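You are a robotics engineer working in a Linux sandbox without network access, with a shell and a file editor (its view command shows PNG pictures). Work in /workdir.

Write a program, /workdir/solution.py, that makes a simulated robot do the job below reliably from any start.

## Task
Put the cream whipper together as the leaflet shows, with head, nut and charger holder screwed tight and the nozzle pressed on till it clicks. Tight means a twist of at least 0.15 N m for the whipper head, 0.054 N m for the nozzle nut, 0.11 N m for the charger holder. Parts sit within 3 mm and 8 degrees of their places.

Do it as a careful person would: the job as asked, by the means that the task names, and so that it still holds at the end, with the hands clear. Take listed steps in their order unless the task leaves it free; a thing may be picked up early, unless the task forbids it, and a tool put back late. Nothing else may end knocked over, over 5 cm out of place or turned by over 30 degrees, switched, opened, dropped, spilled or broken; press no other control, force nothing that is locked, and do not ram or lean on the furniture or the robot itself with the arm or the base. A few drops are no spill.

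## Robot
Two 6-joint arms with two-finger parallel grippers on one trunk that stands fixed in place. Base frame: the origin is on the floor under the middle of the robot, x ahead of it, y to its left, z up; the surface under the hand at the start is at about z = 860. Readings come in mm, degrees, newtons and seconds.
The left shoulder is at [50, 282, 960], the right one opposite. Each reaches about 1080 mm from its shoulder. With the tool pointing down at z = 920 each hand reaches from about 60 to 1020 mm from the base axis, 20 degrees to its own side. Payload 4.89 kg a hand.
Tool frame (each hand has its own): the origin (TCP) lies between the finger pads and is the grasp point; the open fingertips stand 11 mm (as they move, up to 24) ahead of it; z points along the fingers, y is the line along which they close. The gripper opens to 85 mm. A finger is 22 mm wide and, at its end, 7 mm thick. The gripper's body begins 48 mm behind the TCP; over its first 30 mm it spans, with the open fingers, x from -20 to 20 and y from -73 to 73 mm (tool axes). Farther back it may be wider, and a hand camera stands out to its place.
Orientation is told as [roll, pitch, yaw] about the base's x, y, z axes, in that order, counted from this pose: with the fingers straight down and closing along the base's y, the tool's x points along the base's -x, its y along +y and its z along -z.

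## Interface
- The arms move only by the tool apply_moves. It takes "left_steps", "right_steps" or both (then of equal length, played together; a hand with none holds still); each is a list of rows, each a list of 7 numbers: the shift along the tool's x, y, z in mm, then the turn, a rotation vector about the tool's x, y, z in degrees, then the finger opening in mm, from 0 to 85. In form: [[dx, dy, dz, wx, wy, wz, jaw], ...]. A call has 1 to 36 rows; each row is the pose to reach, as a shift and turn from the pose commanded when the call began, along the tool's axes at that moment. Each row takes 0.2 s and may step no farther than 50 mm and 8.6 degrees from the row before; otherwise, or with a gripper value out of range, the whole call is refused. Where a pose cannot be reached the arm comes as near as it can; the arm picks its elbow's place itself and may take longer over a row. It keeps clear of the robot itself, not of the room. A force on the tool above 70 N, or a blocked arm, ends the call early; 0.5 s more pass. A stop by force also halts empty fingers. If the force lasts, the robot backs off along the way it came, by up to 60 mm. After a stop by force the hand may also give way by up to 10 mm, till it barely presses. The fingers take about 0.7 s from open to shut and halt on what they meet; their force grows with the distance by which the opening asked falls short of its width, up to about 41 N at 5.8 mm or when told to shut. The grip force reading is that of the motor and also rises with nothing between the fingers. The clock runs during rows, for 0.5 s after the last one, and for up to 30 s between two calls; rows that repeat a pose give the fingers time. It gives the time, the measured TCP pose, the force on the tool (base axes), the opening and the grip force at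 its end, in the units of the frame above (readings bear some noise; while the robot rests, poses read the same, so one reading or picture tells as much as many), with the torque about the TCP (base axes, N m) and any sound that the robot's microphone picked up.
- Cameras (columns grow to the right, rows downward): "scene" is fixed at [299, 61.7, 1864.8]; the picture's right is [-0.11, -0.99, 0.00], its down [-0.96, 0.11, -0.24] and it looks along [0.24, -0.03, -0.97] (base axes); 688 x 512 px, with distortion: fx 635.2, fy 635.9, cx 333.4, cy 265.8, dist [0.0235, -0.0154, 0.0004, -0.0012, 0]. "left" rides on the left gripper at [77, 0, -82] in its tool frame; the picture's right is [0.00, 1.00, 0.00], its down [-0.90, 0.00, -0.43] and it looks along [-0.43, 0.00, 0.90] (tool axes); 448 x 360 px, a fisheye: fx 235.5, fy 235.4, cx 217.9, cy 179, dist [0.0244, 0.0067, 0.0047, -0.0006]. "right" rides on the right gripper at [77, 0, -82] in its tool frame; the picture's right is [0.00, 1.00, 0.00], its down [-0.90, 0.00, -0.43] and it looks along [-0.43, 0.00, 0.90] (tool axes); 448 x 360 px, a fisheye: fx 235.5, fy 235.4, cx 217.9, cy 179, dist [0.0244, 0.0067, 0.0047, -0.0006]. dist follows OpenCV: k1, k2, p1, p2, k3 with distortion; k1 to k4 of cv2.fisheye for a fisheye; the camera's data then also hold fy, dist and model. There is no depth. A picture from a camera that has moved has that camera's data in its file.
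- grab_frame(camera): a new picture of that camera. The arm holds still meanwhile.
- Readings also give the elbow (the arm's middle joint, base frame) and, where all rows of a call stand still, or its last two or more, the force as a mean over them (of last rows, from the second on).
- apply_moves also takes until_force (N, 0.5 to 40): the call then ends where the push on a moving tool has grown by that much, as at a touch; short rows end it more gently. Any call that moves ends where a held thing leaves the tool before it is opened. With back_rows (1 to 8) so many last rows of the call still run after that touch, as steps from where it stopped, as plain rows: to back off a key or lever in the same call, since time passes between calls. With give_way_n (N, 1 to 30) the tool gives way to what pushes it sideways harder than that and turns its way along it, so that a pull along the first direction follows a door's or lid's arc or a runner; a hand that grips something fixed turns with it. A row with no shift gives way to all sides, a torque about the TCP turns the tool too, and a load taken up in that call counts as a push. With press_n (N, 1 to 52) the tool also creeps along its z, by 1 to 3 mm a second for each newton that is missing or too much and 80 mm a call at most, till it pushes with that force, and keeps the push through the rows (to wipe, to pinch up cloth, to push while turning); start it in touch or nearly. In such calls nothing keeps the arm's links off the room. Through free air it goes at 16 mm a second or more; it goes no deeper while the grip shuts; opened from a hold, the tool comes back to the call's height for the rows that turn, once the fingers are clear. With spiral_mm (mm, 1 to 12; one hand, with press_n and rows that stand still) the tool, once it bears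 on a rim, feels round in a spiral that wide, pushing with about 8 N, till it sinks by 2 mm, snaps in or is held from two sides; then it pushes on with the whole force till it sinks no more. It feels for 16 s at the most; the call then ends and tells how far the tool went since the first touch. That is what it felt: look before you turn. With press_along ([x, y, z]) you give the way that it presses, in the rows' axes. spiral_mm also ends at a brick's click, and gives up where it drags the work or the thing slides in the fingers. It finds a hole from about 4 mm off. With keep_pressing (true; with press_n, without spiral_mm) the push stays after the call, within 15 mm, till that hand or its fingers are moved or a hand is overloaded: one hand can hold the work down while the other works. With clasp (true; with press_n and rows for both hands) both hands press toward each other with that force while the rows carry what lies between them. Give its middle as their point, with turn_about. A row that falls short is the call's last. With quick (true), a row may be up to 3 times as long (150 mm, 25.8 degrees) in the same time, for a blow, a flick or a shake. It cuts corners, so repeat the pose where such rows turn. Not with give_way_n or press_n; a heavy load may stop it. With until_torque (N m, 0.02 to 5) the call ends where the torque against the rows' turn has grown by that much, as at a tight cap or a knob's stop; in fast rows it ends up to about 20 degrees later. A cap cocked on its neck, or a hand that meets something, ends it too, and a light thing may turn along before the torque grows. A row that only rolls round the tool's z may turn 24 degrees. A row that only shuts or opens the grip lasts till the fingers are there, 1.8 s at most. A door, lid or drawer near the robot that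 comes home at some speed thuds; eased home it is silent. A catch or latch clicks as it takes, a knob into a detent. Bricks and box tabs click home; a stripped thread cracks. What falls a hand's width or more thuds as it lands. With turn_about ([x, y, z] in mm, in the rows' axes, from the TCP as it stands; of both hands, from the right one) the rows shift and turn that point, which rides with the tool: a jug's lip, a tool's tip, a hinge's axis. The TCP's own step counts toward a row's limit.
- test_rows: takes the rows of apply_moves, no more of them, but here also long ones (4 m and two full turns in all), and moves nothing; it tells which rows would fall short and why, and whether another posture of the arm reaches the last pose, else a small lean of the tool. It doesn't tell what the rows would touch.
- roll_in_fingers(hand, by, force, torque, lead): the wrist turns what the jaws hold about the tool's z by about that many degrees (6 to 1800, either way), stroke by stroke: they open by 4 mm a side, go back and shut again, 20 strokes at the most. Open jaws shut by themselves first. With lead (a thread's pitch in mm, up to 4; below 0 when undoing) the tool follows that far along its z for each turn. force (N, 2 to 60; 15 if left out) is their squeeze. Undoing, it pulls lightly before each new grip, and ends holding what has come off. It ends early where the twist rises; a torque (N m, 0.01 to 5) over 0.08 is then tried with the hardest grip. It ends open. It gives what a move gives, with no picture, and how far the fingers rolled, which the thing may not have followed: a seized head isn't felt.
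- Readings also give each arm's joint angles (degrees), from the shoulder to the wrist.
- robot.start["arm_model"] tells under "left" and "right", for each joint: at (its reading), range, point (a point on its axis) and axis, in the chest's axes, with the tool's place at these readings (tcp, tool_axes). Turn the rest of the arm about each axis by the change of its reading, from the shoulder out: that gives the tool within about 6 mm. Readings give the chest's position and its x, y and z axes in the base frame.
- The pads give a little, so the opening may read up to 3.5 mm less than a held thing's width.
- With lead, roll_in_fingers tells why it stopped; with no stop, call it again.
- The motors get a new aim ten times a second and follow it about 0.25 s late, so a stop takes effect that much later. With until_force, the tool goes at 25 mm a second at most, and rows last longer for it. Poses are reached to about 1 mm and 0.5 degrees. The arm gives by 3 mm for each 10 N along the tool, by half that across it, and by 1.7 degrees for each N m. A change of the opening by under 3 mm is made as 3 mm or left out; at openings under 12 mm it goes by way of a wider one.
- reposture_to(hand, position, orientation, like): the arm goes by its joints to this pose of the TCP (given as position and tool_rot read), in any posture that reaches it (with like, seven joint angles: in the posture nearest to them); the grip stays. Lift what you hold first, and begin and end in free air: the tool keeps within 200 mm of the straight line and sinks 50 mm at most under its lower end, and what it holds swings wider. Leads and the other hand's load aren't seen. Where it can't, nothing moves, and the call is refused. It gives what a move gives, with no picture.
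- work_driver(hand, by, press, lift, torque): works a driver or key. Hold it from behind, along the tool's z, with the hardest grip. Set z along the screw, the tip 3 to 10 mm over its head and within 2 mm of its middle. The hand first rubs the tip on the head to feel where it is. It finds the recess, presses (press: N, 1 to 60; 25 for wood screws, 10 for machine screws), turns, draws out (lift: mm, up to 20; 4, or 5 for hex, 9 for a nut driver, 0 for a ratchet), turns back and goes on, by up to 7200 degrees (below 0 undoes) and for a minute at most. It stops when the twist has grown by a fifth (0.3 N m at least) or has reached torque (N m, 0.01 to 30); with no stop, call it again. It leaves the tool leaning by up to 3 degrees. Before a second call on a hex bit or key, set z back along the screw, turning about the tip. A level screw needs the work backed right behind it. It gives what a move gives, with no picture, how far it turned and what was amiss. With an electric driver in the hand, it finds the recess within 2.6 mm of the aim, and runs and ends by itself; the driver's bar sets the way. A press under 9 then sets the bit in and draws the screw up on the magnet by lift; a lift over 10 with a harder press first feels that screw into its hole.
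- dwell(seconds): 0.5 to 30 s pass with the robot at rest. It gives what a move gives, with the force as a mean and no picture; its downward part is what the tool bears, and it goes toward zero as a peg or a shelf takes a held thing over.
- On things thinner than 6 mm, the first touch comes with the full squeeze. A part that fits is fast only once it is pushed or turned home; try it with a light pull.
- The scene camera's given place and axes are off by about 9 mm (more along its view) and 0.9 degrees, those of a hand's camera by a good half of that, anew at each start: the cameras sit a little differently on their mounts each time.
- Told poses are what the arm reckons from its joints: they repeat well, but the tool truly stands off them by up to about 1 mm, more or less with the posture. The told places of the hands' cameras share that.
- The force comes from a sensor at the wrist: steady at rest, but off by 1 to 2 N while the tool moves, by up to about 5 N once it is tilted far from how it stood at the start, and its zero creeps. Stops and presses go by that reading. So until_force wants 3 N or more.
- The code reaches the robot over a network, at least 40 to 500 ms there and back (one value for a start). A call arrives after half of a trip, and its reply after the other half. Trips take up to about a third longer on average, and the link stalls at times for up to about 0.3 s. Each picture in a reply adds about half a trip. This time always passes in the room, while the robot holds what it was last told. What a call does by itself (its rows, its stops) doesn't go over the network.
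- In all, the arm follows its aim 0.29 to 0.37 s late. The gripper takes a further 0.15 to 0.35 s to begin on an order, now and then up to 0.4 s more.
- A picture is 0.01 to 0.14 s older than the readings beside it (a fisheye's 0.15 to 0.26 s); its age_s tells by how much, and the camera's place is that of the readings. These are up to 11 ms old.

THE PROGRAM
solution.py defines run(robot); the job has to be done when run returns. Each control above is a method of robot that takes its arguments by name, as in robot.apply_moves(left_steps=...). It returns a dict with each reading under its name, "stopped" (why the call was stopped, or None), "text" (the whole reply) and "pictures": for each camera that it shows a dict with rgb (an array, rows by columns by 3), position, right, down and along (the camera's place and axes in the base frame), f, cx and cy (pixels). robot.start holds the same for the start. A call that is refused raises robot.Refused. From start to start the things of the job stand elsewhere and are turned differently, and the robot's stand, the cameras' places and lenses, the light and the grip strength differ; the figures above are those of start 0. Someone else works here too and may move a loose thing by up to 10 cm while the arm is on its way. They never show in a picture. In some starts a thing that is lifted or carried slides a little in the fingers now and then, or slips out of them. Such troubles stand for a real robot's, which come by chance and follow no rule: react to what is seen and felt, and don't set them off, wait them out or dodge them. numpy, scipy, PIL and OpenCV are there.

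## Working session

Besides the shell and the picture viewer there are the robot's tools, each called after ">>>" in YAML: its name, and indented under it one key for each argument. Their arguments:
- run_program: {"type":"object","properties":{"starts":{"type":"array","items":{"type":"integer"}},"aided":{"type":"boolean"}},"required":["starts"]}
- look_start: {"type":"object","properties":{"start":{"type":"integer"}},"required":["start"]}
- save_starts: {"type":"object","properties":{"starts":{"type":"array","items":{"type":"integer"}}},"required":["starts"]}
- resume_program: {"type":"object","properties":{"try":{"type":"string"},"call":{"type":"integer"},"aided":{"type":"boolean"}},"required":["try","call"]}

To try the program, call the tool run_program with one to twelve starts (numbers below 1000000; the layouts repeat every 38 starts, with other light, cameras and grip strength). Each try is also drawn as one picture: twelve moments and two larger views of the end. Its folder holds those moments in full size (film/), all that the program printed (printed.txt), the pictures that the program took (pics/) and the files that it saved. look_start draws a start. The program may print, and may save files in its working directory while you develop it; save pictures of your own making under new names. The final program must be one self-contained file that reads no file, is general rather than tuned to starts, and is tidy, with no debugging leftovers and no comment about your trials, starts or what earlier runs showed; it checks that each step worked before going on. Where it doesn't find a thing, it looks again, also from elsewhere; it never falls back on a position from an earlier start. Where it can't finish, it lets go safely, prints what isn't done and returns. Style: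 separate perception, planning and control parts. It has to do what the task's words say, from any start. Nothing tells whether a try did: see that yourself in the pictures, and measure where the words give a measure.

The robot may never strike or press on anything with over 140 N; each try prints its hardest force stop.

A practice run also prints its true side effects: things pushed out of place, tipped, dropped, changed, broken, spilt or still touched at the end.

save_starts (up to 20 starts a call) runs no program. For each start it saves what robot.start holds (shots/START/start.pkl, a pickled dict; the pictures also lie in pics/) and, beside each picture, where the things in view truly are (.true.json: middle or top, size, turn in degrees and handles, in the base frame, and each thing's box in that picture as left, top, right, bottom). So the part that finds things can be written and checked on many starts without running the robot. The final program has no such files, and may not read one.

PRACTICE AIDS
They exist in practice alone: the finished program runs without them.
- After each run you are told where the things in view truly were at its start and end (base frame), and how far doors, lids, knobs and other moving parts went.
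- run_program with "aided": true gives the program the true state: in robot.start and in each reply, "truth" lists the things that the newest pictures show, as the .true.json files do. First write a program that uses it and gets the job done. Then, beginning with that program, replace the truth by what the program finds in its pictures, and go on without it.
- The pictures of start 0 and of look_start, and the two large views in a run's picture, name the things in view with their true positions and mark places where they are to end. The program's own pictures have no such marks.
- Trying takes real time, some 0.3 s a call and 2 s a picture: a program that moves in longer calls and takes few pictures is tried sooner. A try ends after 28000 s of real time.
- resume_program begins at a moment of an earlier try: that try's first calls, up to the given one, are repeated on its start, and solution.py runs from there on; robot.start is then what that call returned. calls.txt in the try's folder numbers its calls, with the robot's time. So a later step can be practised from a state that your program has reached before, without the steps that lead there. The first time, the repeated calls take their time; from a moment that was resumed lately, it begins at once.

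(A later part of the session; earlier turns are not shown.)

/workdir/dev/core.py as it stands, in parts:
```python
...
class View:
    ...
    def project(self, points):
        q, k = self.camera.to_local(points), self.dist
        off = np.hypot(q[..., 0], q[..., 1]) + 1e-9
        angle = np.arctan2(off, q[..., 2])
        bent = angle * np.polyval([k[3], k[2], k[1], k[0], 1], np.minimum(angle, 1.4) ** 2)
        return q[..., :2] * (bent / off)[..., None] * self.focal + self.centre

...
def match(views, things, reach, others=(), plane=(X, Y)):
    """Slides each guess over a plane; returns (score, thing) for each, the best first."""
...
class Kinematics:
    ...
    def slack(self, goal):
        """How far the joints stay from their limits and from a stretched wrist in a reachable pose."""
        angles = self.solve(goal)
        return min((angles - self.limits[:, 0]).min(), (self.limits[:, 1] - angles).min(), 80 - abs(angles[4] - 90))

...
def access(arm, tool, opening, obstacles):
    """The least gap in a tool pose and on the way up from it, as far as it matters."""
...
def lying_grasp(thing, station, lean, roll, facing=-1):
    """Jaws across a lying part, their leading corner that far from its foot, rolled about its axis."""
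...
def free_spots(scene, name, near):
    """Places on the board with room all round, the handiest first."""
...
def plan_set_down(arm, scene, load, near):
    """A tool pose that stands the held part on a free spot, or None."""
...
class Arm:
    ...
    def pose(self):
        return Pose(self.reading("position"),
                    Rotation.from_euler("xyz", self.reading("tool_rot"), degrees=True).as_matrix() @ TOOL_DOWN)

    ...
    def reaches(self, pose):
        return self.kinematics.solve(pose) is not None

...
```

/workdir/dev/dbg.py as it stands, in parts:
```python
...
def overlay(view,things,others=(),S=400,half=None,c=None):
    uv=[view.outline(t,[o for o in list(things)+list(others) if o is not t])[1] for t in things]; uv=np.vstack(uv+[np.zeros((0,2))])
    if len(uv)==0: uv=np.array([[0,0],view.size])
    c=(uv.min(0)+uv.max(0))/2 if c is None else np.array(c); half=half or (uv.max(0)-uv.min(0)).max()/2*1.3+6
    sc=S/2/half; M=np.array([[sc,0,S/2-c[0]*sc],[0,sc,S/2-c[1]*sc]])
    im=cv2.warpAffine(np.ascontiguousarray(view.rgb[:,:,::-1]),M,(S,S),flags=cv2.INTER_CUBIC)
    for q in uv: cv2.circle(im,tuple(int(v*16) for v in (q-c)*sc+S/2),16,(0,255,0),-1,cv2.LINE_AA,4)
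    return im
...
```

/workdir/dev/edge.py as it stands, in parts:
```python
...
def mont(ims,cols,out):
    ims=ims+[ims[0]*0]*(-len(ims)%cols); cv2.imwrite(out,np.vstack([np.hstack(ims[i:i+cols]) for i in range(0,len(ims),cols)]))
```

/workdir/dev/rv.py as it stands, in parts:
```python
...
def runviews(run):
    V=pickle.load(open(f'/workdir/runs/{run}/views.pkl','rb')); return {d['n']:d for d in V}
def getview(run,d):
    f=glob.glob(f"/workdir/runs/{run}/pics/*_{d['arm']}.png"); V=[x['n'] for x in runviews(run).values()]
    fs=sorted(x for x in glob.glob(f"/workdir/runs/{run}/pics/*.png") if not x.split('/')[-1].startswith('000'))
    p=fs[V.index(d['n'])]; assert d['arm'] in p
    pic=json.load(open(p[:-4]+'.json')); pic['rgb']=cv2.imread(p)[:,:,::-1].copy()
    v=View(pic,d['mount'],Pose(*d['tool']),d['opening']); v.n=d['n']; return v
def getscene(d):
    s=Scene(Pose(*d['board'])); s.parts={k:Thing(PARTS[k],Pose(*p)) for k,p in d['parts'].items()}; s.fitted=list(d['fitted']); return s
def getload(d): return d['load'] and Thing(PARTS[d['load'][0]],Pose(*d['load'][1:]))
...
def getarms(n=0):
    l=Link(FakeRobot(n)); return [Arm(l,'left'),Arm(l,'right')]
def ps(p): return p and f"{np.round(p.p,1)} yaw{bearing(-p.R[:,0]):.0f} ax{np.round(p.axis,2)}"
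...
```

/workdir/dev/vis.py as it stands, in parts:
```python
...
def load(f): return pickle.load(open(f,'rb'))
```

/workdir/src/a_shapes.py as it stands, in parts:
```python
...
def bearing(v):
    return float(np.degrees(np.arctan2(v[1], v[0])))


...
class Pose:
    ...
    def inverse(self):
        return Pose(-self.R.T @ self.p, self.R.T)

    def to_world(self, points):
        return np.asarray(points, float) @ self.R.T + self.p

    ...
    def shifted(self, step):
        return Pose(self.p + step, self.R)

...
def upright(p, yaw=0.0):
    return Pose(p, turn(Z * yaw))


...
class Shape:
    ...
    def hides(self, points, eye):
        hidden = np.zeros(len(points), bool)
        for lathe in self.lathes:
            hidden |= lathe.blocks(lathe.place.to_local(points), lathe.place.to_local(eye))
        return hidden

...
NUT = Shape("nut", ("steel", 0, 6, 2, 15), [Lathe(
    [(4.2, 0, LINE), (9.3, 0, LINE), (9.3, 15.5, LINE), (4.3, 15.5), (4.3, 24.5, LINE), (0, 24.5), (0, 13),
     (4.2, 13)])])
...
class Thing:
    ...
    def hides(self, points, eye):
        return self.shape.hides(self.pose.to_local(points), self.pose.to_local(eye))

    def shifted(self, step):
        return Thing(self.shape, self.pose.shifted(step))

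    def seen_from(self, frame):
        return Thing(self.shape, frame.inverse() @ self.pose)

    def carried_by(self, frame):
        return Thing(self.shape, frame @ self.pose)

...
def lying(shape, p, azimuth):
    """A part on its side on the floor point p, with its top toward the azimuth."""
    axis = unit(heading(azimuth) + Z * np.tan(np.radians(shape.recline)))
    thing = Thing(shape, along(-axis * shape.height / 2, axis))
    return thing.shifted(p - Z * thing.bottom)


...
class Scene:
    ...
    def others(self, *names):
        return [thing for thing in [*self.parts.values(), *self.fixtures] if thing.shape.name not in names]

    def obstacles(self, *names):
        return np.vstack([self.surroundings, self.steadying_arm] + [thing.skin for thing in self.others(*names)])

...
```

>>> run_program:
  starts: [41,49,50,51,53,54,55,56,57]
  aided: true

```text
start 41: the program ran to its end; ended at 1032 s after 477 calls; force stops 0; side effects: none; picture: runs/034_start41/film.png
truly, at the start (base frame, mm): whipper bottle middle [535.0, 13.0, 939.0], turned -157.0 degrees; measuring tube middle [414.0, 48.0, 898.0], turned -131.0 degrees; head gasket middle [492.0, 187.0, 892.0], turned -100.0 degrees; gas charger middle [535.0, -227.0, 904.0], turned -178.0 degrees; whipper head middle [594.0, 225.0, 894.0], turned 10.0 degrees; nozzle nut middle [404.0, -117.0, 881.0], turned -143.0 degrees; piping nozzle middle [471.0, -177.0, 880.0], turned 63.0 degrees; charger holder middle [554.0, -320.0, 886.0], turned 177.0 degrees; juice glass middle [737.0, 192.0, 903.0], turned 80.0 degrees; juice glass middle [755.0, 291.0, 903.0], turned 80.0 degrees; dairy board middle [501.0, -39.0, 875.0], turned -100.0 degrees
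truly, at the end (base frame, mm): whipper bottle middle [535.0, 13.0, 939.0], turned -169.0 degrees; whipper head middle [536.0, 5.0, 1019.0], turned -176.0 degrees; nozzle nut middle [552.0, 15.0, 1040.0], turned -8.0 degrees; piping nozzle middle [552.0, 15.0, 1062.0], turned 15.0 degrees; charger holder middle [521.0, 12.0, 1065.0], turned 77.0 degrees; raclette cheese slice middle [533.0, 565.0, 868.0]; cheese plate middle [570.0, 559.0, 864.0], turned 80.0 degrees; walnut middle [617.0, -450.0, 880.0], turned 102.0 degrees; walnut middle [621.0, -411.0, 880.0], turned 86.0 degrees; walnut middle [625.0, -372.0, 879.0], turned 133.0 degrees; raclette cheese slice middle [608.0, 552.0, 868.0]
The whipper is put together.
END 477 1031.8 holder

start 49: the program ran to its end; ended at 706 s after 298 calls; force stops 0; side effects: none; picture: runs/034_start49/film.png
truly, at the start (base frame, mm): whipper bottle middle [429.0, 54.0, 939.0], turned -159.0 degrees; measuring tube middle [380.0, 145.0, 898.0], turned 174.0 degrees; head gasket middle [410.0, 333.0, 892.0], turned -89.0 degrees; gas charger middle [464.0, -114.0, 904.0], turned -114.0 degrees; whipper head middle [506.0, 330.0, 894.0], turned -16.0 degrees; nozzle nut middle [486.0, -158.0, 881.0], turned 109.0 degrees; piping nozzle middle [380.0, -148.0, 880.0], turned -179.0 degrees; charger holder middle [340.0, -76.0, 885.0], turned -150.0 degrees; walnut middle [651.0, -188.0, 879.0], turned 144.0 degrees; walnut middle [655.0, -227.0, 880.0], turned 98.0 degrees; dairy board middle [464.0, 114.0, 875.0], turned -89.0 degrees; walnut middle [702.0, -183.0, 880.0], turned 123.0 degrees; walnut middle [658.0, -266.0, 880.0], turned 113.0 degrees; leaflet middle [705.0, 118.0, 993.0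], turned -89.0 degrees; walnut middle [691.0, -227.0, 879.0], turned 134.0 degrees; juice glass middle [649.0, 387.0, 903.0], turned 91.0 degrees
truly, at the end (base frame, mm): whipper bottle middle [429.0, 54.0, 939.0], turned -159.0 degrees; measuring tube middle [428.0, 53.0, 991.0], turned 159.0 degrees; head gasket middle [444.0, 43.0, 1006.0], turned -113.0 degrees; gas charger middle [464.0, -114.0, 904.0], turned -114.0 degrees; whipper head middle [506.0, 330.0, 894.0], turned -16.0 degrees; nozzle nut middle [486.0, -158.0, 881.0], turned 109.0 degrees; piping nozzle middle [380.0, -148.0, 880.0], turned -179.0 degrees; charger holder middle [464.0, 206.0, 909.0], turned -68.0 degrees; raclette cheese slice middle [376.0, 713.0, 868.0]; cheese plate middle [414.0, 714.0, 864.0], turned 91.0 degrees; raclette cheese slice middle [452.0, 714.0, 868.0]; juice glass middle [648.0, 487.0, 903.0], turned 91.0 degrees; juice glass middle [649.0, 387.0, 903.0], turned 91.0 degrees
gasket: the gasket has slipped out
gasket: the gasket is not on the whipper
gasket: the gasket is not on the whipper
gasket: the gasket is not on the whipper
gasket: the gasket is not on the whipper
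gasket: the gasket is not on the whipper
gasket: the gasket is not on the whipper
gasket: the gasket is not on the whipper
gasket: the gasket is not on the whipper
gasket: the gasket is not on the whipper
gasket: the gasket is not on the whipper
gasket: the gasket is not on the whipper
Stopped: the gasket could not be fitted. Not fitted: gasket, head, nut, nozzle, charger, holder.
END 298 705.7 tube

start 50: the program ran to its end; ended at 1323 s after 532 calls; force stops 0; side effects: none; picture: runs/034_start50/film.png
truly, at the start (base frame, mm): whipper bottle middle [448.0, 20.0, 939.0], turned 178.0 degrees; measuring tube middle [508.0, 162.0, 898.0], turned 121.0 degrees; head gasket middle [430.0, 148.0, 892.0], turned -94.0 degrees; gas charger middle [367.0, -18.0, 904.0], turned 176.0 degrees; whipper head middle [563.0, 34.0, 894.0], turned 17.0 degrees; nozzle nut middle [316.0, -333.0, 881.0], turned -97.0 degrees; piping nozzle middle [438.0, -179.0, 880.0], turned 146.0 degrees; charger holder middle [518.0, -244.0, 886.0], turned 128.0 degrees; juice glass middle [676.0, 200.0, 903.0], turned 87.0 degrees; juice glass middle [682.0, 300.0, 903.0], turned 87.0 degrees; orange half middle [791.0, 198.0, 892.0], turned 87.0 degrees; leaflet middle [713.0, -73.0, 993.0], turned -93.0 degrees; orange half middle [796.0, 283.0, 892.0], turned 87.0 degrees; dairy board middle [466.0, -75.0, 875.0], turned -94.0 degrees; breakfast board middle [795.0, 271.0, 867.0], turned 87.0 degrees; orange half middle [801.0, 368.0, 892.0], turned 87.0 degrees
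truly, at the end (base frame, mm): whipper bottle middle [447.0, 20.0, 939.0], turned 167.0 degrees; whipper head middle [446.0, 12.0, 1019.0], turned 177.0 degrees; nozzle nut middle [463.0, 19.0, 1040.0], turned -60.0 degrees; piping nozzle middle [463.0, 19.0, 1062.0], turned 18.0 degrees; charger holder middle [433.0, 21.0, 1065.0], turned 41.0 degrees; raclette cheese slice middle [427.0, 544.0, 868.0]; cheese plate middle [465.0, 542.0, 864.0], turned 87.0 degrees; raclette cheese slice middle [503.0, 540.0, 868.0]; raclette pan middle [609.0, 505.0, 871.0], turned -3.0 degrees; walnut middle [638.0, -453.0, 880.0], turned 109.0 degrees; walnut middle [637.0, -414.0, 880.0], turned 93.0 degrees; walnut middle [637.0, -375.0, 879.0], turned 140.0 degrees
nut: the nut has slipped out
nozzle: the nozzle has slipped out
The whipper is put together.
END 532 1322.8 holder

start 51: the program ran to its end; ended at 1258 s after 577 calls; force stops 0; side effects: none; picture: runs/034_start51/film.png
truly, at the start (base frame, mm): whipper bottle middle [548.0, 16.0, 939.0], turned -41.0 degrees; measuring tube middle [407.0, 169.0, 898.0], turned 56.0 degrees; head gasket middle [465.0, 296.0, 892.0], turned -93.0 degrees; gas charger middle [470.0, -190.0, 904.0], turned 4.0 degrees; whipper head middle [580.0, 254.0, 894.0], turned 178.0 degrees; nozzle nut middle [406.0, 98.0, 881.0], turned -93.0 degrees; piping nozzle middle [522.0, -82.0, 880.0], turned 127.0 degrees; charger holder middle [428.0, 1.0, 886.0], turned -117.0 degrees; dairy board middle [505.0, 74.0, 875.0], turned -93.0 degrees; walnut middle [680.0, -254.0, 879.0], turned 140.0 degrees; walnut middle [681.0, -293.0, 880.0], turned 94.0 degrees; leaflet middle [755.0, 48.0, 993.0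], turned -93.0 degrees; walnut middle [682.0, -332.0, 880.0], turned 109.0 degrees; walnut middle [731.0, -252.0, 880.0], turned 119.0 degrees
truly, at the end (base frame, mm): whipper bottle middle [548.0, 17.0, 939.0], turned -43.0 degrees; gas charger middle [471.0, -190.0, 904.0], turned 4.0 degrees; whipper head middle [548.0, 25.0, 1019.0], turned 7.0 degrees; nozzle nut middle [532.0, 15.0, 1040.0], turned -64.0 degrees; piping nozzle middle [524.0, -81.0, 880.0], turned 41.0 degrees; charger holder middle [427.0, -2.0, 886.0], turned -114.0 degrees; raclette cheese slice middle [468.0, 664.0, 868.0]; cheese plate middle [506.0, 662.0, 864.0], turned 87.0 degrees; raclette cheese slice middle [544.0, 660.0, 868.0]
nozzle: the fingers met something on the way down
nozzle: the fingers met something on the way down
nozzle: the fingers met something on the way down
nozzle: the fingers met something on the way down
nozzle: the fingers met something on the way down
nozzle: the fingers met something on the way down
nozzle: the fingers met something on the way down
nozzle: the fingers met something on the way down
nozzle: the fingers met something on the way down
nozzle: the fingers met something on the way down
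nozzle: the fingers met something on the way down
nozzle: the fingers met something on the way down
Stopped: the nozzle could not be fitted. Not fitted: nozzle, charger, holder.
END 577 1258.1 nut

start 53: the program ran to its end; ended at 1199 s after 486 calls; force stops 0; side effects: none; picture: runs/034_start53/film.png
truly, at the start (base frame, mm): whipper bottle middle [399.0, -164.0, 939.0], turned 100.0 degrees; measuring tube middle [327.0, 26.0, 898.0], turned 1.0 degrees; head gasket middle [382.0, 148.0, 892.0], turned -88.0 degrees; gas charger middle [525.0, 30.0, 904.0], turned -129.0 degrees; whipper head middle [511.0, 114.0, 894.0], turned -97.0 degrees; nozzle nut middle [456.0, -242.0, 881.0], turned -121.0 degrees; piping nozzle middle [551.0, -283.0, 880.0], turned 124.0 degrees; charger holder middle [531.0, -156.0, 886.0], turned 114.0 degrees; juice glass middle [620.0, 208.0, 903.0], turned 92.0 degrees; juice glass middle [616.0, 308.0, 903.0], turned 92.0 degrees; leaflet middle [683.0, -59.0, 993.0], turned -88.0 degrees; orange half middle [735.0, 218.0, 892.0], turned 92.0 degrees; orange half middle [731.0, 303.0, 892.0], turned 92.0 degrees; breakfast board middle [732.0, 291.0, 867.0], turned 92.0 degrees; dairy board middle [442.0, -70.0, 875.0], turned -88.0 degrees; walnut middle [637.0, -367.0, 879.0], turned 146.0 degrees
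truly, at the end (base frame, mm): whipper bottle middle [399.0, -166.0, 939.0], turned 87.0 degrees; whipper head middle [391.0, -165.0, 1019.0], turned 88.0 degrees; nozzle nut middle [399.0, -183.0, 1040.0], turned 118.0 degrees; piping nozzle middle [399.0, -183.0, 1062.0], turned 72.0 degrees; charger holder middle [400.0, -152.0, 1065.0], turned -94.0 degrees; raclette cheese slice middle [338.0, 527.0, 868.0]; cheese plate middle [376.0, 528.0, 864.0], turned 92.0 degrees; raclette cheese slice middle [414.0, 530.0, 868.0]; raclette pan middle [523.0, 506.0, 871.0], turned 2.0 degrees; juice glass middle [616.0, 308.0, 903.0], turned 92.0 degrees; raclette pan middle [621.0, 510.0, 871.0], turned 2.0 degrees; walnut middle [641.0, -406.0, 880.0], turned 99.0 degrees; walnut middle [646.0, -445.0, 880.0], turned 115.0 degrees
The whipper is put together.
END 486 1199.1 holder

start 54: the program ran to its end; ended at 1011 s after 328 calls; force stops 0; side effects: none; picture: runs/034_start54/film.png
truly, at the start (base frame, mm): whipper bottle middle [586.0, -121.0, 939.0], turned 50.0 degrees; measuring tube middle [562.0, -207.0, 898.0], turned 167.0 degrees; head gasket middle [505.0, 151.0, 892.0], turned -85.0 degrees; gas charger middle [694.0, -216.0, 904.0], turned 83.0 degrees; whipper head middle [626.0, 165.0, 894.0], turned -112.0 degrees; nozzle nut middle [683.0, -309.0, 881.0], turned -55.0 degrees; piping nozzle middle [472.0, -350.0, 880.0], turned -24.0 degrees; charger holder middle [488.0, -209.0, 886.0], turned 109.0 degrees; dairy board middle [572.0, -65.0, 875.0], turned -85.0 degrees
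truly, at the end (base frame, mm): whipper bottle middle [585.0, -121.0, 939.0], turned 50.0 degrees; gas charger middle [694.0, -216.0, 904.0], turned 83.0 degrees; whipper head middle [579.0, -116.0, 1019.0], turned 51.0 degrees; nozzle nut middle [686.0, -307.0, 881.0], turned 34.0 degrees; piping nozzle middle [533.0, -315.0, 891.0], turned -46.0 degrees; charger holder middle [487.0, -204.0, 886.0], turned 98.0 degrees; raclette cheese slice middle [449.0, 549.0, 868.0]; cheese plate middle [487.0, 552.0, 864.0], turned 95.0 degrees; raclette cheese slice middle [525.0, 555.0, 868.0]
truly, parts that move: linen drawer slides from 0 (shut) to 361 (open) mm: 0 at the start, 0 to 0 on the way, 0 at the end; fondue fork drawer slides from 0 (shut) to 361 (open) mm: 0 at the start, 0 to 0 on the way, 0 at the end
nut: there is no room to turn the nut
nut: there is no room to turn the nut
nut: there is no room to turn the nut
nut: there is no room to turn the nut
nut: there is no room to turn the nut
nut: there is no room to turn the nut
nut: there is no room to turn the nut
nut: there is no room to turn the nut
nut: there is no room to turn the nut
nut: there is no room to turn the nut
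nut: there is no room to turn the nut
nut: there is no room to turn the nut
Stopped: the nut could not be fitted. Not fitted: nut, nozzle, charger, holder.
END 328 1010.7 head

start 55: the program ran to its end; ended at 1198 s after 498 calls; force stops 0; side effects: none; picture: runs/034_start55/film.png
truly, at the start (base frame, mm): whipper bottle middle [401.0, 169.0, 939.0], turned 169.0 degrees; measuring tube middle [320.0, 82.0, 898.0], turned 48.0 degrees; head gasket middle [369.0, 332.0, 892.0], turned -86.0 degrees; gas charger middle [329.0, 154.0, 904.0], turned -174.0 degrees; whipper head middle [502.0, 303.0, 894.0], turned -135.0 degrees; nozzle nut middle [320.0, 6.0, 881.0], turned -64.0 degrees; piping nozzle middle [445.0, -133.0, 880.0], turned -8.0 degrees; charger holder middle [521.0, 41.0, 886.0], turned 21.0 degrees; juice glass middle [602.0, 484.0, 903.0], turned 94.0 degrees; dairy board middle [435.0, 116.0, 875.0], turned -86.0 degrees; juice glass middle [610.0, 384.0, 903.0], turned 94.0 degrees; leaflet middle [682.0, 119.0, 993.0], turned -86.0 degrees; raclette pan middle [503.0, 678.0, 871.0], turned 4.0 degrees; orange half middle [711.0, 568.0, 892.0], turned 94.0 degrees; orange half middle [718.0, 483.0, 892.0], turned 94.0 degrees; raclette cheese slice middle [393.0, 699.0, 868.0]
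truly, at the end (base frame, mm): whipper bottle middle [403.0, 168.0, 939.0], turned 141.0 degrees; whipper head middle [402.0, 176.0, 1019.0], turned 9.0 degrees; nozzle nut middle [386.0, 165.0, 1040.0], turned -16.0 degrees; piping nozzle middle [386.0, 165.0, 1062.0], turned 73.0 degrees; charger holder middle [417.0, 170.0, 1065.0], turned 84.0 degrees; juice glass middle [602.0, 484.0, 903.0], turned 94.0 degrees; juice glass middle [610.0, 384.0, 903.0], turned 94.0 degrees
holder: the holder has slipped out
The whipper is put together.
END 498 1197.5 holder

start 56: the program ran to its end; ended at 1312 s after 549 calls; force stops 0; side effects: none; picture: runs/034_start56/film.png
truly, at the start (base frame, mm): whipper bottle middle [385.0, 31.0, 939.0], turned 40.0 degrees; measuring tube middle [391.0, 151.0, 898.0], turned 78.0 degrees; head gasket middle [427.0, 215.0, 892.0], turned -101.0 degrees; gas charger middle [500.0, -85.0, 904.0], turned -165.0 degrees; whipper head middle [511.0, 218.0, 894.0], turned -104.0 degrees; nozzle nut middle [473.0, -246.0, 881.0], turned 11.0 degrees; piping nozzle middle [393.0, -133.0, 880.0], turned 26.0 degrees; charger holder middle [310.0, -69.0, 886.0], turned 33.0 degrees; juice glass middle [697.0, 326.0, 903.0], turned 79.0 degrees; leaflet middle [676.0, -47.0, 993.0], turned -101.0 degrees; dairy board middle [434.0, -10.0, 875.0], turned -101.0 degrees; juice glass middle [678.0, 228.0, 903.0], turned 79.0 degrees; raclette cheese slice middle [553.0, 589.0, 868.0]; cheese plate middle [516.0, 596.0, 864.0], turned 79.0 degrees; raclette cheese slice middle [479.0, 604.0, 868.0]; raclette pan middle [654.0, 540.0, 871.0], turned -11.0 degrees
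truly, at the end (base frame, mm): whipper bottle middle [386.0, 31.0, 939.0], turned 34.0 degrees; gas charger middle [393.0, 43.0, 1059.0], turned -120.0 degrees; whipper head middle [379.0, 35.0, 1019.0], turned 57.0 degrees; nozzle nut middle [376.0, 17.0, 1040.0], turned -136.0 degrees; piping nozzle middle [376.0, 17.0, 1062.0], turned -17.0 degrees; charger holder middle [393.0, 43.0, 1065.0], turned 52.0 degrees; walnut middle [549.0, -413.0, 880.0], turned 101.0 degrees; raclette cheese slice middle [479.0, 604.0, 868.0]; hazelnut cup middle [525.0, -602.0, 898.0], turned -131.0 degrees; walnut middle [554.0, -374.0, 880.0], turned 85.0 degrees; walnut middle [581.0, -419.0, 879.0], turned 95.0 degrees; walnut middle [558.0, -335.0, 879.0], turned 132.0 degrees; cheese plate middle [516.0, 596.0, 864.0], turned 79.0 degrees; walnut middle [589.0, -382.0, 879.0], turned 122.0 degrees; raclette cheese slice middle [553.0, 589.0, 868.0]; nut tray middle [598.0, -378.0, 875.0], turned 79.0 degrees
nut: the nut has slipped out
nozzle: the nozzle is no longer where it was
The whipper is put together.
END 549 1312.0 holder

start 57: the program ran to its end; ended at 1507 s after 685 calls; force stops 0; side effects: none; picture: runs/034_start57/film.png
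truly, at the start (base frame, mm): whipper bottle middle [412.0, 90.0, 939.0], turned -24.0 degrees; measuring tube middle [482.0, 356.0, 898.0], turned 111.0 degrees; head gasket middle [383.0, 290.0, 892.0], turned -79.0 degrees; gas charger middle [335.0, 170.0, 904.0], turned 73.0 degrees; whipper head middle [570.0, 47.0, 894.0], turned 167.0 degrees; nozzle nut middle [457.0, -107.0, 881.0], turned -65.0 degrees; piping nozzle middle [416.0, -106.0, 880.0], turned -100.0 degrees; charger holder middle [557.0, 131.0, 886.0], turned 76.0 degrees; dairy board middle [476.0, 84.0, 875.0], turned -79.0 degrees
truly, at the end (base frame, mm): whipper bottle middle [411.0, 92.0, 939.0], turned -34.0 degrees; whipper head middle [404.0, 97.0, 1019.0], turned 57.0 degrees; nozzle nut middle [402.0, 78.0, 1040.0], turned -92.0 degrees; piping nozzle middle [402.0, 78.0, 1062.0], turned 41.0 degrees; charger holder middle [419.0, 104.0, 1065.0], turned -72.0 degrees; juice glass middle [589.0, 484.0, 903.0], turned 101.0 degrees; juice glass middle [609.0, 386.0, 903.0], turned 101.0 degrees
nut: the nut has slipped out
nozzle: the nozzle is not under the fingers
nozzle: the nozzle is not under the fingers
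nozzle: the nozzle is not under the fingers
nozzle: the nozzle is not under the fingers
nozzle: the nozzle has slipped out
The whipper is put together.
END 685 1507.4 holder
```

```bash
cd /workdir; grep -B9 -A14 -m1 "slipped out" runs/034_start49/log.txt | cut -c1-200; echo -----; grep -B9 -m1 "met something" runs/034_start51/log.txt | cut -c1-220; echo ----; grep -B4 -m1 "no room" runs/034_start54/log.txt | cut -c1-200; grep "search.* nut" runs/034_start54/log.txt | cut -c1-140 | head -3; echo ----; grep -B5 -m2 "not under" runs/034_start57/log.txt | cut -c1-200
```

```text
[89 235]   mv l 1 [410.1, 333.7, 929.6] 60.0 F [-0.2, 0.1, -0.2] Tz 0.03 w 20.3 
[91 238] track [91] 0.79 gasket [410.1 333.5 890. ] yaw0 tilt0.0 | true d[0.1 0.5] z[890.0, 894.0] tilt0 (0.0s)
[92 241]   mv l 6 until_for=6 [407.4, 349.9, 914.8] 10.2 F [0.1, 0.1, 0.0] Tz 0.03 w 20.3 
[93 242]   mv l 1 [407.4, 349.9, 914.8] 9.7 F [0.1, -0.1, 0.0] Tz 0.03 w 9.6 
[94 245] > insert gasket
[94 245] plan_insertion [ 439.    67.2 1033.4] yaw-35 ax[-0. -0. -1.] (0.3s)
[94 245] plan_ascent [484.  145.1 951.8] yaw-35 ax[-0. -0. -1.] (0.2s)
[97 252] track [97] 0.35 tube [428.9  53.7 965. ] yaw-15 tilt0.0 | true d[-0.1  0.7] z[965.0, 1017.0] tilt0 (0.0s)
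[98 254]   mv l 8 until_for=3.0 [438.9, 66.9, 1052.8] -35.3 F [0.1, 0.4, -0.6] Tz 0.01 w 5.6 stopped in row 3 (left hand): the force on th
[98 254] !! in insert the gasket has slipped out
[98 254] > free_hands
[99 256]    TRUTH head gasket [437.0, 46.0, 1027.0] -> [444.0, 43.0, 1006.0] tilt 64
[99 256]   mv l 1 [439.0, 66.9, 1053.0] -35.3 F [0.0, 0.1, -0.6] Tz 0.01 w 17.9 
[100 258] > finish gasket
[101 260]   mv l 1 [439.1, 66.9, 1098.3] -35.3 F [0.2, 0.0, -1.3] Tz -0.01 w 70.4 
[105 268] find_whipper [103, 105] 0.31 gasket [ 428.4   52.6 1008.6] yaw0 tilt0.0 | true d[-15.6   9.6] z[980.0, 1033.0] tilt64 (0.1s)
[105 268] gauge [103, 105] 0.32 gasket [ 428.3   52.4 1008.2] yaw-0 tilt1.9 | true d[-15.6   9.4] z[980.0, 1033.0] tilt64 (0.1s)
[105 268] track [103, 105] 0.52 tube [428.2  52.8 965. ] yaw-15 tilt0.0 | true d[ 0.2 -0.2] z[965.0, 1017.0] tilt0 (0.0s)
[105 268] !! in finish the gasket is not on the whipper
[105 268] > free_hands
[106 271] > survey
[119 291] find_whipper 6 0.52 tube [428.5  52.7 965. ] yaw-15 tilt0.0 | true d[ 0.5 -0.3] z[965.0, 1017.0] tilt0 (0.1s)
[119 291] search 6 0.79 head [503.6 322.  872. ] yaw-16 tilt0.0 | true d[-0.2 -0.3] z[872.0, 916.0] tilt0 (2.1s)
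[119 291] search 6 0.00 None (0.1s)
-----
[292 636] > handle nozzle
[292 636] plan_handling nozzle right merit -3.0 [517.9 -76.6 897.3] yaw-48 ax[ 0.  0. -1.] -> [ 427.8 -100.5  897.3] yaw-3 ax[ 0.  0. -1.] (3.2s)
[293 641]   mv r 1 [330.6, -450.4, 1200.0] -0.1 F [-1.1, -0.4, -0.2] Tz -0.03 w 69.8 
[301 659] recognise [297, 299, 301] 0.40 nozzle [523.2 -80.5 872. ] yaw0 tilt0.0 | true d[-0.8  0.5] z[870.0, 890.0] tilt90 (0.0s)
[301 659] recognise [297, 299, 301] 0.62 nozzle [511.1 -66.3 880.6] az-49 | true d[-0.5  0.6] z[870.0, 890.0] tilt90 (0.5s)
[301 659] plan_handling nozzle right merit -2.8 [519.4 -75.7 897.3] yaw-49 ax[ 0.  0. -1.] -> [ 433.8 -107.1  897.3] yaw87 ax[ 0.  0. -1.] (3.4s)
[302 665]   mv r 1 [522.1, -81.8, 924.3] -59.6 F [-0.8, -0.2, -0.4] Tz -0.01 w 28.4 
[304 666] track [304] 0.68 nozzle [511.4 -66.5 880.6] az-49 | true d[-0.3  0.4] z[870.0, 890.0] tilt90 (0.0s)
[305 669]   mv r 9 until_for=6 [519.7, -75.4, 906.7] -48.6 F [-2.0, -0.9, 0.8] Tz -0.03 w 28.4 stopped in row 8 (right hand): the force on t
[305 669] !! in handle the fingers met something on the way down
----
[180 399] plan_handling nut right merit 9.6 [ 674.9 -300.3  899.5] yaw-52 ax[ 0.21 -0.27 -0.94] -> [ 581.5 -272.3  899.5] yaw-41 ax[ 0.26 -0.22 -0.94] (61.0s)
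[181 431]   mv r 1 [330.3, -450.4, 1199.0] 0.0 F [0.1, 0.6, -0.1] Tz -0.04 w 69.2 
[188 448] recognise [184, 186, 188] 0.41 nut [ 683.8 -303.2  872. ] yaw0 tilt0.0 | true d[-2.2  3.8] z[868.0, 893.0] tilt90 (0.0s)
[188 448] recognise [184, 186, 188] 0.47 nut [ 680.4 -296.   881.3] az-58 | true d[0.8 0.6] z[868.0, 893.0] tilt90 (0.4s)
[188 448] !! in handle there is no room to turn the nut
[31 54] search 12 0.52 nut [ 674.8 -300.2  881.3] az-52 | true d[-0.6 -0.8] z[872.0, 891.0] tilt90 (1.4s)
[205 564] search 6 0.52 nut [ 678.8 -296.7  881.3] az-51 | true d[0.5 0.7] z[868.0, 893.0] tilt90 (0.7s)
[220 616] search 6 0.51 nut [ 678.5 -296.5  881.3] az-52 | true d[0.1 0.9] z[868.0, 893.0] tilt90 (0.7s)
----
[344 783] recognise [340, 342, 344] 0.30 nozzle [ 411.7 -102.4  872. ] yaw0 tilt0.0 | true d[-1.3  2.6] z[870.0, 890.0] tilt90 (0.0s)
[344 783] recognise [340, 342, 344] 0.68 nozzle [ 410.8 -124.1  880.6] az83 | true d[ 0.2 -0.5] z[870.0, 890.0] tilt90 (0.6s)
[344 783] plan_handling nozzle right merit 5.6 [ 413.7 -101.3  899.5] yaw-97 ax[-0.06 -0.5  -0.87] -> [464.1 -90.9 895. ] yaw45 ax[-0.61 -0.61 -0.5 ] (0.2s)
[345 786]   mv r 1 [413.7, -105.6, 923.9] -89.8 F [0.6, -0.2, -0.1] Tz -0.02 w 29.2 
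[347 788] track [347] 0.07 nozzle [ 400.2 -129.2  880.6] az67 | true d[-5.6 -6.9] z[870.0, 890.0] tilt90 (0.0s)
[347 788] !! in handle the nozzle is not under the fingers
--
[370 828] recognise [366, 368, 370] 0.29 nozzle [ 412.5 -115.6  872. ] yaw0 tilt0.0 | true d[ -0.5 -10.6] z[870.0, 890.0] tilt90 (0.1s)
[370 828] recognise [366, 368, 370] 0.68 nozzle [ 411.1 -123.8  880.6] az83 | true d[ 0.6 -0.2] z[870.0, 890.0] tilt90 (0.6s)
[370 828] plan_handling nozzle right merit 5.2 [ 414.1 -101.   899.5] yaw-97 ax[-0.06 -0.5  -0.87] -> [464.1 -90.9 895. ] yaw45 ax[-0.61 -0.61 -0.5 ] (0.2s)
[371 832]   mv r 1 [414.0, -105.7, 924.3] 150.2 F [0.5, 0.6, 0.2] Tz -0.03 w 29.2 
[373 840] track [373] 0.08 nozzle [ 399.9 -129.2  880.6] az65 | true d[-5.3 -7.1] z[870.0, 890.0] tilt90 (0.0s)
[373 840] !! in handle the nozzle is not under the fingers
```

```bash
cd /workdir && cat > /tmp/a.py <<'EOF'
exec(open('/workdir/dev/rv.py').read())
ims=[]
def im(run,n,name,half,draw=True):
    d=runviews(run)[n]; v=getview(run,d); s=getscene(d); t=s.parts[name]; L=getload(d)
    ims.append(overlay(v,([t]+([L.carried_by(v.tool)] if L else []))*draw,c=v.project(t.pose.p+t.pose.axis*t.shape.height*.8),half=half,S=300))
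im('034_start49',97,'tube',90); im('034_start49',103,'tube',80,0); im('034_start49',105,'tube',80,0)
im('034_start51',297,'nozzle',70); im('034_start51',304,'nozzle',70); im('034_start54',184,'nut',120)
im('034_start57',340,'nozzle',70); im('034_start57',347,'nozzle',80)
V=runviews('034_start50'); n=[n for n in V if V[n]['load'] and V[n]['load'][0]=='gasket'][0]; im('034_start50',n,'tube',90)
mont(ims,3,'/tmp/a.png')
EOF
python3 /tmp/a.py
```

```text
(no output)
```

View /tmp/a.png

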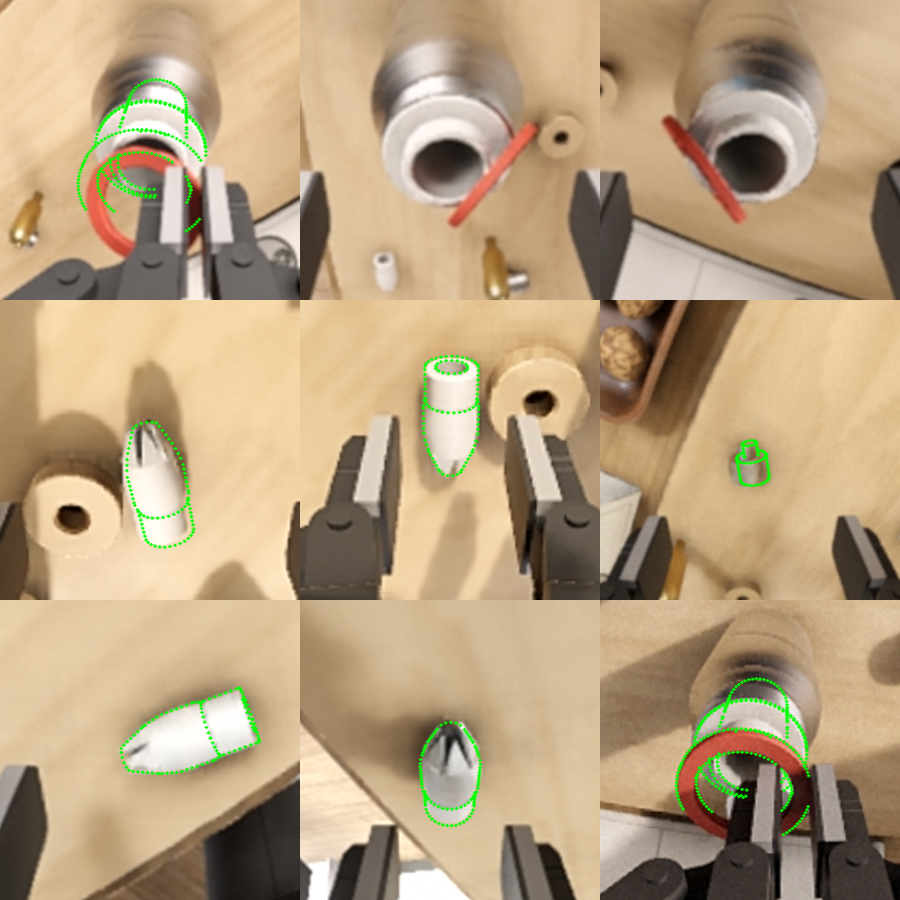

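```bash
cd /workdir && for f in runs/03[234]_*/log.txt; do grep -B3 "has slipped out" $f | grep "  mv" | awk -v f=${f:5:11} '{print f,$0}' | cut -c1-150 | sed 's/F \[.*\] Tz//; s/stopped in//; s/ hand): the held thing.*//'; done; grep -c "" runs/03[234]_*/log.txt | wc -l; grep -h "slipped" runs/03[234]_*/printed.txt | cut -d: -f1 | tr '\n' ' '
cat > /tmp/a.py <<'EOF'
exec(open('/workdir/dev/rv.py').read())
run='034_start57'; d=runviews(run)[347]; v=getview(run,d); s=getscene(d); t=s.parts['nozzle']
print(match([v],[t],0,[])[0][0],[(o.shape.name,o.pose.p) for o in s.others('nozzle') if o.hides(t.pose.to_world(t.shape.face),v.camera.p).any()],v.camera.p,d['truth']['gas charger']['centre'])
run='034_start54'; d=runviews(run)[188]; s=getscene(d); arms=getarms(54); t=s.parts['nut']
print({k:(np.round(x.pose.p),x.standing) for k,x in s.parts.items()})
for spot in free_spots(s,'nut',t.middle)[:3]:
    for az in (0,90,180,270):
        l=lying(NUT,spot,az); g=lying_grasp(l,1.5,30,0); t0=time.time(); print(np.round(spot),az,round(access(arms[1],g,29,s.obstacles('nut'))),ps(plan_set_down(arms[1],s,l.seen_from(g),l.middle)),round(time.time()-t0,1))
EOF
python3 /tmp/a.py
```

```text
033_start41 [355 764]   mv r 13 [476.7, -45.0, 997.2] 10.0  0.01 w 0.0  row 10 (right hand): the held thin
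033_start47 [49 111]   mv l 4 [600.3, 178.3, 965.3] -104.9  0.0 w 0.0  row 4 (left
033_start47 [143 285]   mv l 18 [673.3, 123.7, 960.8] 100.2  0.0 w 3.5  row 9 (left
033_start50 [185 458]   mv r 10 until_for=6 [362.5, -249.3, 901.2] 159.9  0.01 w 29.2 
033_start50 [186 460]   mv r 1 [362.6, -249.3, 901.3] 159.9  0.01 w 18.5 
033_start50 [187 462]   mv r 5 [362.6, -249.2, 921.3] 159.9  -0.01 w 0.0  row 5 (right
033_start50 [319 793]   mv r 1 [446.4, -181.7, 899.8] 147.3  -0.09 w 15.5 
033_start50 [321 798]   mv r 21 [443.9, -158.5, 932.1] 103.8  -0.01 w 0.0  row 8 (right
033_start50 [405 984]   mv l 14 [438.2, -11.1, 1078.3] 34.9  -0.03 w 0.0  row 5 (left
033_start52 [389 869]   mv r 14 [511.9, -44.1, 1005.5] -175.4  -0.01 w 0.0  row 14 (right hand): the held thin
034_start49 [98 254]   mv l 8 until_for=3.0 [438.9, 66.9, 1052.8] -35.3  0.01 w 5.6  row 3 (left hand): the force on th
034_start50 [169 413]   mv r 8 until_for=6 [318.9, -344.6, 900.1] 83.8  -0.04 w 29.2 
034_start50 [170 415]   mv r 1 [318.9, -344.6, 900.1] 83.8  -0.02 w 17.6 
034_start50 [171 417]   mv r 5 [318.6, -344.3, 919.7] 83.8  -0.06 w 0.0  row 5 (right
034_start50 [364 912]   mv r 12 [436.5, -68.8, 1088.6] 34.7  -0.02 w 0.0  row 7 (right
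034_start55 [379 907]   mv r 1 [525.9, 44.2, 903.7] -81.5  -0.02 w 26.9 
034_start55 [381 911]   mv r 24 [511.9, 39.1, 983.7] -66.1  -0.04 w 0.0  row 6 (right
034_start56 [184 439]   mv r 1 [423.4, -253.1, 899.9] -144.1  -0.1 w 17.6 
034_start56 [186 446]   mv r 25 [356.8, -212.8, 931.2] -12.9  -0.38 w 0.0  row 21 (right hand): the held thin
034_start57 [189 425]   mv r 11 [421.5, 93.9, 1082.8] -150.2  -0.03 w 0.0  row 10 (right hand): the held thin heard: th
034_start57 [474 1047]   mv r 10 [417.6, 58.8, 1099.5] 35.1  -0.02 w 0.0  row 9 (right
27
charger tube head nut nozzle charger holder gasket nut nozzle holder nut nut nozzle 0.6517971071691249 [('head', array([409.76,  91.01, 997.  ]))] [425.73   2.55 952.4 ] [335.0, 170.0, 904.0]
{'bottle': (array([ 585., -121.,  872.]), np.True_), 'holder': (array([ 524., -202.,  887.]), np.False_), 'charger': (array([ 693., -217.,  872.]), np.True_), 'nut': (array([ 675., -300.,  881.]), np.False_), 'nozzle': (array([ 533., -315.,  872.]), np.True_), 'tube': (array([ 585., -121.,  965.]), np.True_), 'gasket': (array([ 585., -121., 1009.]), np.True_), 'head': (array([ 585., -121.,  997.]), np.True_)}
[ 623. -308.  872.] 0 -1000 None 1.7
[ 623. -308.  872.] 90 -1 None 1.7
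[ 623. -308.  872.] 180 10 None 1.6
[ 623. -308.  872.] 270 12 None 1.7
[ 625. -338.  872.] 0 -1000 None 1.6
[ 625. -338.  872.] 90 12 None 1.7
[ 625. -338.  872.] 180 9 None 1.9
[ 625. -338.  872.] 270 12 None 1.7
[ 653. -305.  872.] 0 -1000 None 1.8
[ 653. -305.  872.] 90 7 None 1.8
[ 653. -305.  872.] 180 -5 None 1.6
[ 653. -305.  872.] 270 12 None 1.7
```

```bash
cd /workdir && cat > /tmp/a.py <<'EOF'
exec(open('/workdir/dev/rv.py').read())
run='034_start54'; d=runviews(run)[188]; s=getscene(d); arms=getarms(54); t=s.parts['nut']; ob=s.obstacles('nut')
l=lying(NUT,np.array([600,-300,872.]),0); load=l.seen_from(lying_grasp(l,1.5,30,0))
for spot in free_spots(s,'nut',t.middle)[::3]:
    r=[]
    for yaw in range(0,360,15):
        p=upright(spot,yaw)@load.pose.inverse(); a=arms[1]
        if a.reaches(p): r.append((int(bearing(p.axis)),int(a.reaches(p.shifted(Z*150))),int(a.kinematics.slack(p)),int(access(a,p,29,ob))))
    print(np.round(spot[:2]),*[','.join(map(str,x)) for x in sorted(r)])
EOF
python3 /tmp/a.py
```

```text
[ 623. -308.] -165,1,43,-52 -150,1,47,-51 -135,1,50,-32 -120,1,41,-20 -105,1,32,-21 -90,1,25,-54 -75,1,20,-59 -60,1,21,-30 -45,1,29,3 -29,1,20,-6 14,1,10,-1 30,1,22,-4 44,1,24,-4 59,1,20,9 75,1,22,3 89,1,28,-1 104,1,36,1 120,1,44,-6 135,1,53,-34 149,1,57,-34 165,1,49,-36 180,1,44,-36
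[ 628. -367.] -165,1,46,-33 -150,1,51,-48 -135,1,47,-30 -120,1,38,-14 -105,1,29,-15 -90,1,22,-59 -75,1,19,-57 -60,1,23,-3 -45,1,31,-2 -29,1,14,-7 14,1,16,1 30,1,23,12 44,1,21,5 59,1,20,-15 75,1,24,-28 89,1,31,-33 104,1,39,-31 120,1,48,-21 135,1,57,-31 149,1,54,-36 165,1,48,-35 180,1,44,-36
[ 630. -397.] -165,1,46,-35 -150,1,52,-53 -135,1,45,-35 -120,1,36,-14 -105,1,28,-11 -90,1,21,-33 -75,1,20,-32 -60,1,25,6 -45,1,27,0 -29,1,11,-1 14,1,20,3 30,1,23,12 44,1,21,-13 59,1,20,-32 75,1,25,-35 89,1,33,-34 104,1,41,-36 120,1,50,-34 135,1,59,-29 149,1,53,-36 165,1,47,-34 180,1,44,-33
[ 658. -365.] -165,0,34,-35 -150,1,41,-57 -135,1,47,-56 -120,1,37,-20 -105,1,29,-15 -90,1,22,-46 -75,1,20,-58 -60,1,23,-28 -45,1,30,-7 -29,1,14,0 14,1,15,0 30,1,28,12 44,1,22,4 59,1,20,-16 75,1,23,-26 89,1,30,-33 104,1,38,-32 120,1,47,-29 135,1,56,-36 149,1,45,-36 165,0,37,-33 180,0,32,-35
[ 685. -333.] -165,0,14,-44 -150,0,24,-46 -135,1,38,-51 -120,1,39,-42 -105,1,30,-18 -90,1,23,-38 -75,1,20,-59 -60,1,22,-57 -45,1,32,-12 -29,1,16,-15 14,1,11,-1 30,1,27,8 44,1,25,-11 59,1,20,-10 75,1,21,-12 89,1,28,-15 104,1,36,-22 120,1,45,-36 135,1,49,-36 149,0,35,-36 165,0,22,-34
[ 632. -427.] -165,1,46,-35 -150,1,52,-35 -135,1,43,-36 -120,1,34,-26 -105,1,26,2 -90,1,21,-5 -75,1,20,-3 -60,1,27,4 -45,1,23,5 -29,1,8,-2 0,1,7,-2 14,1,22,5 30,1,24,-7 44,1,20,-34 59,1,21,-36 75,1,26,-36 89,1,34,-34 104,1,43,-36 120,1,52,-34 135,1,59,-36 149,1,51,-36 165,1,45,-34 180,1,44,-34
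[ 651. -275.] -165,0,28,-50 -150,0,33,-51 -135,1,42,-48 -120,1,43,-20 -105,1,34,-18 -90,1,26,-30 -75,1,20,-56 -60,1,20,-56 -45,1,27,-28 -29,1,22,2 -15,1,8,-2 14,1,6,-2 30,1,21,0 44,1,28,10 59,1,20,2 75,1,20,12 89,1,26,12 104,1,33,2 120,1,42,-30 135,1,51,-35 149,1,48,-34 165,1,38,-36 180,0,30,-51
```

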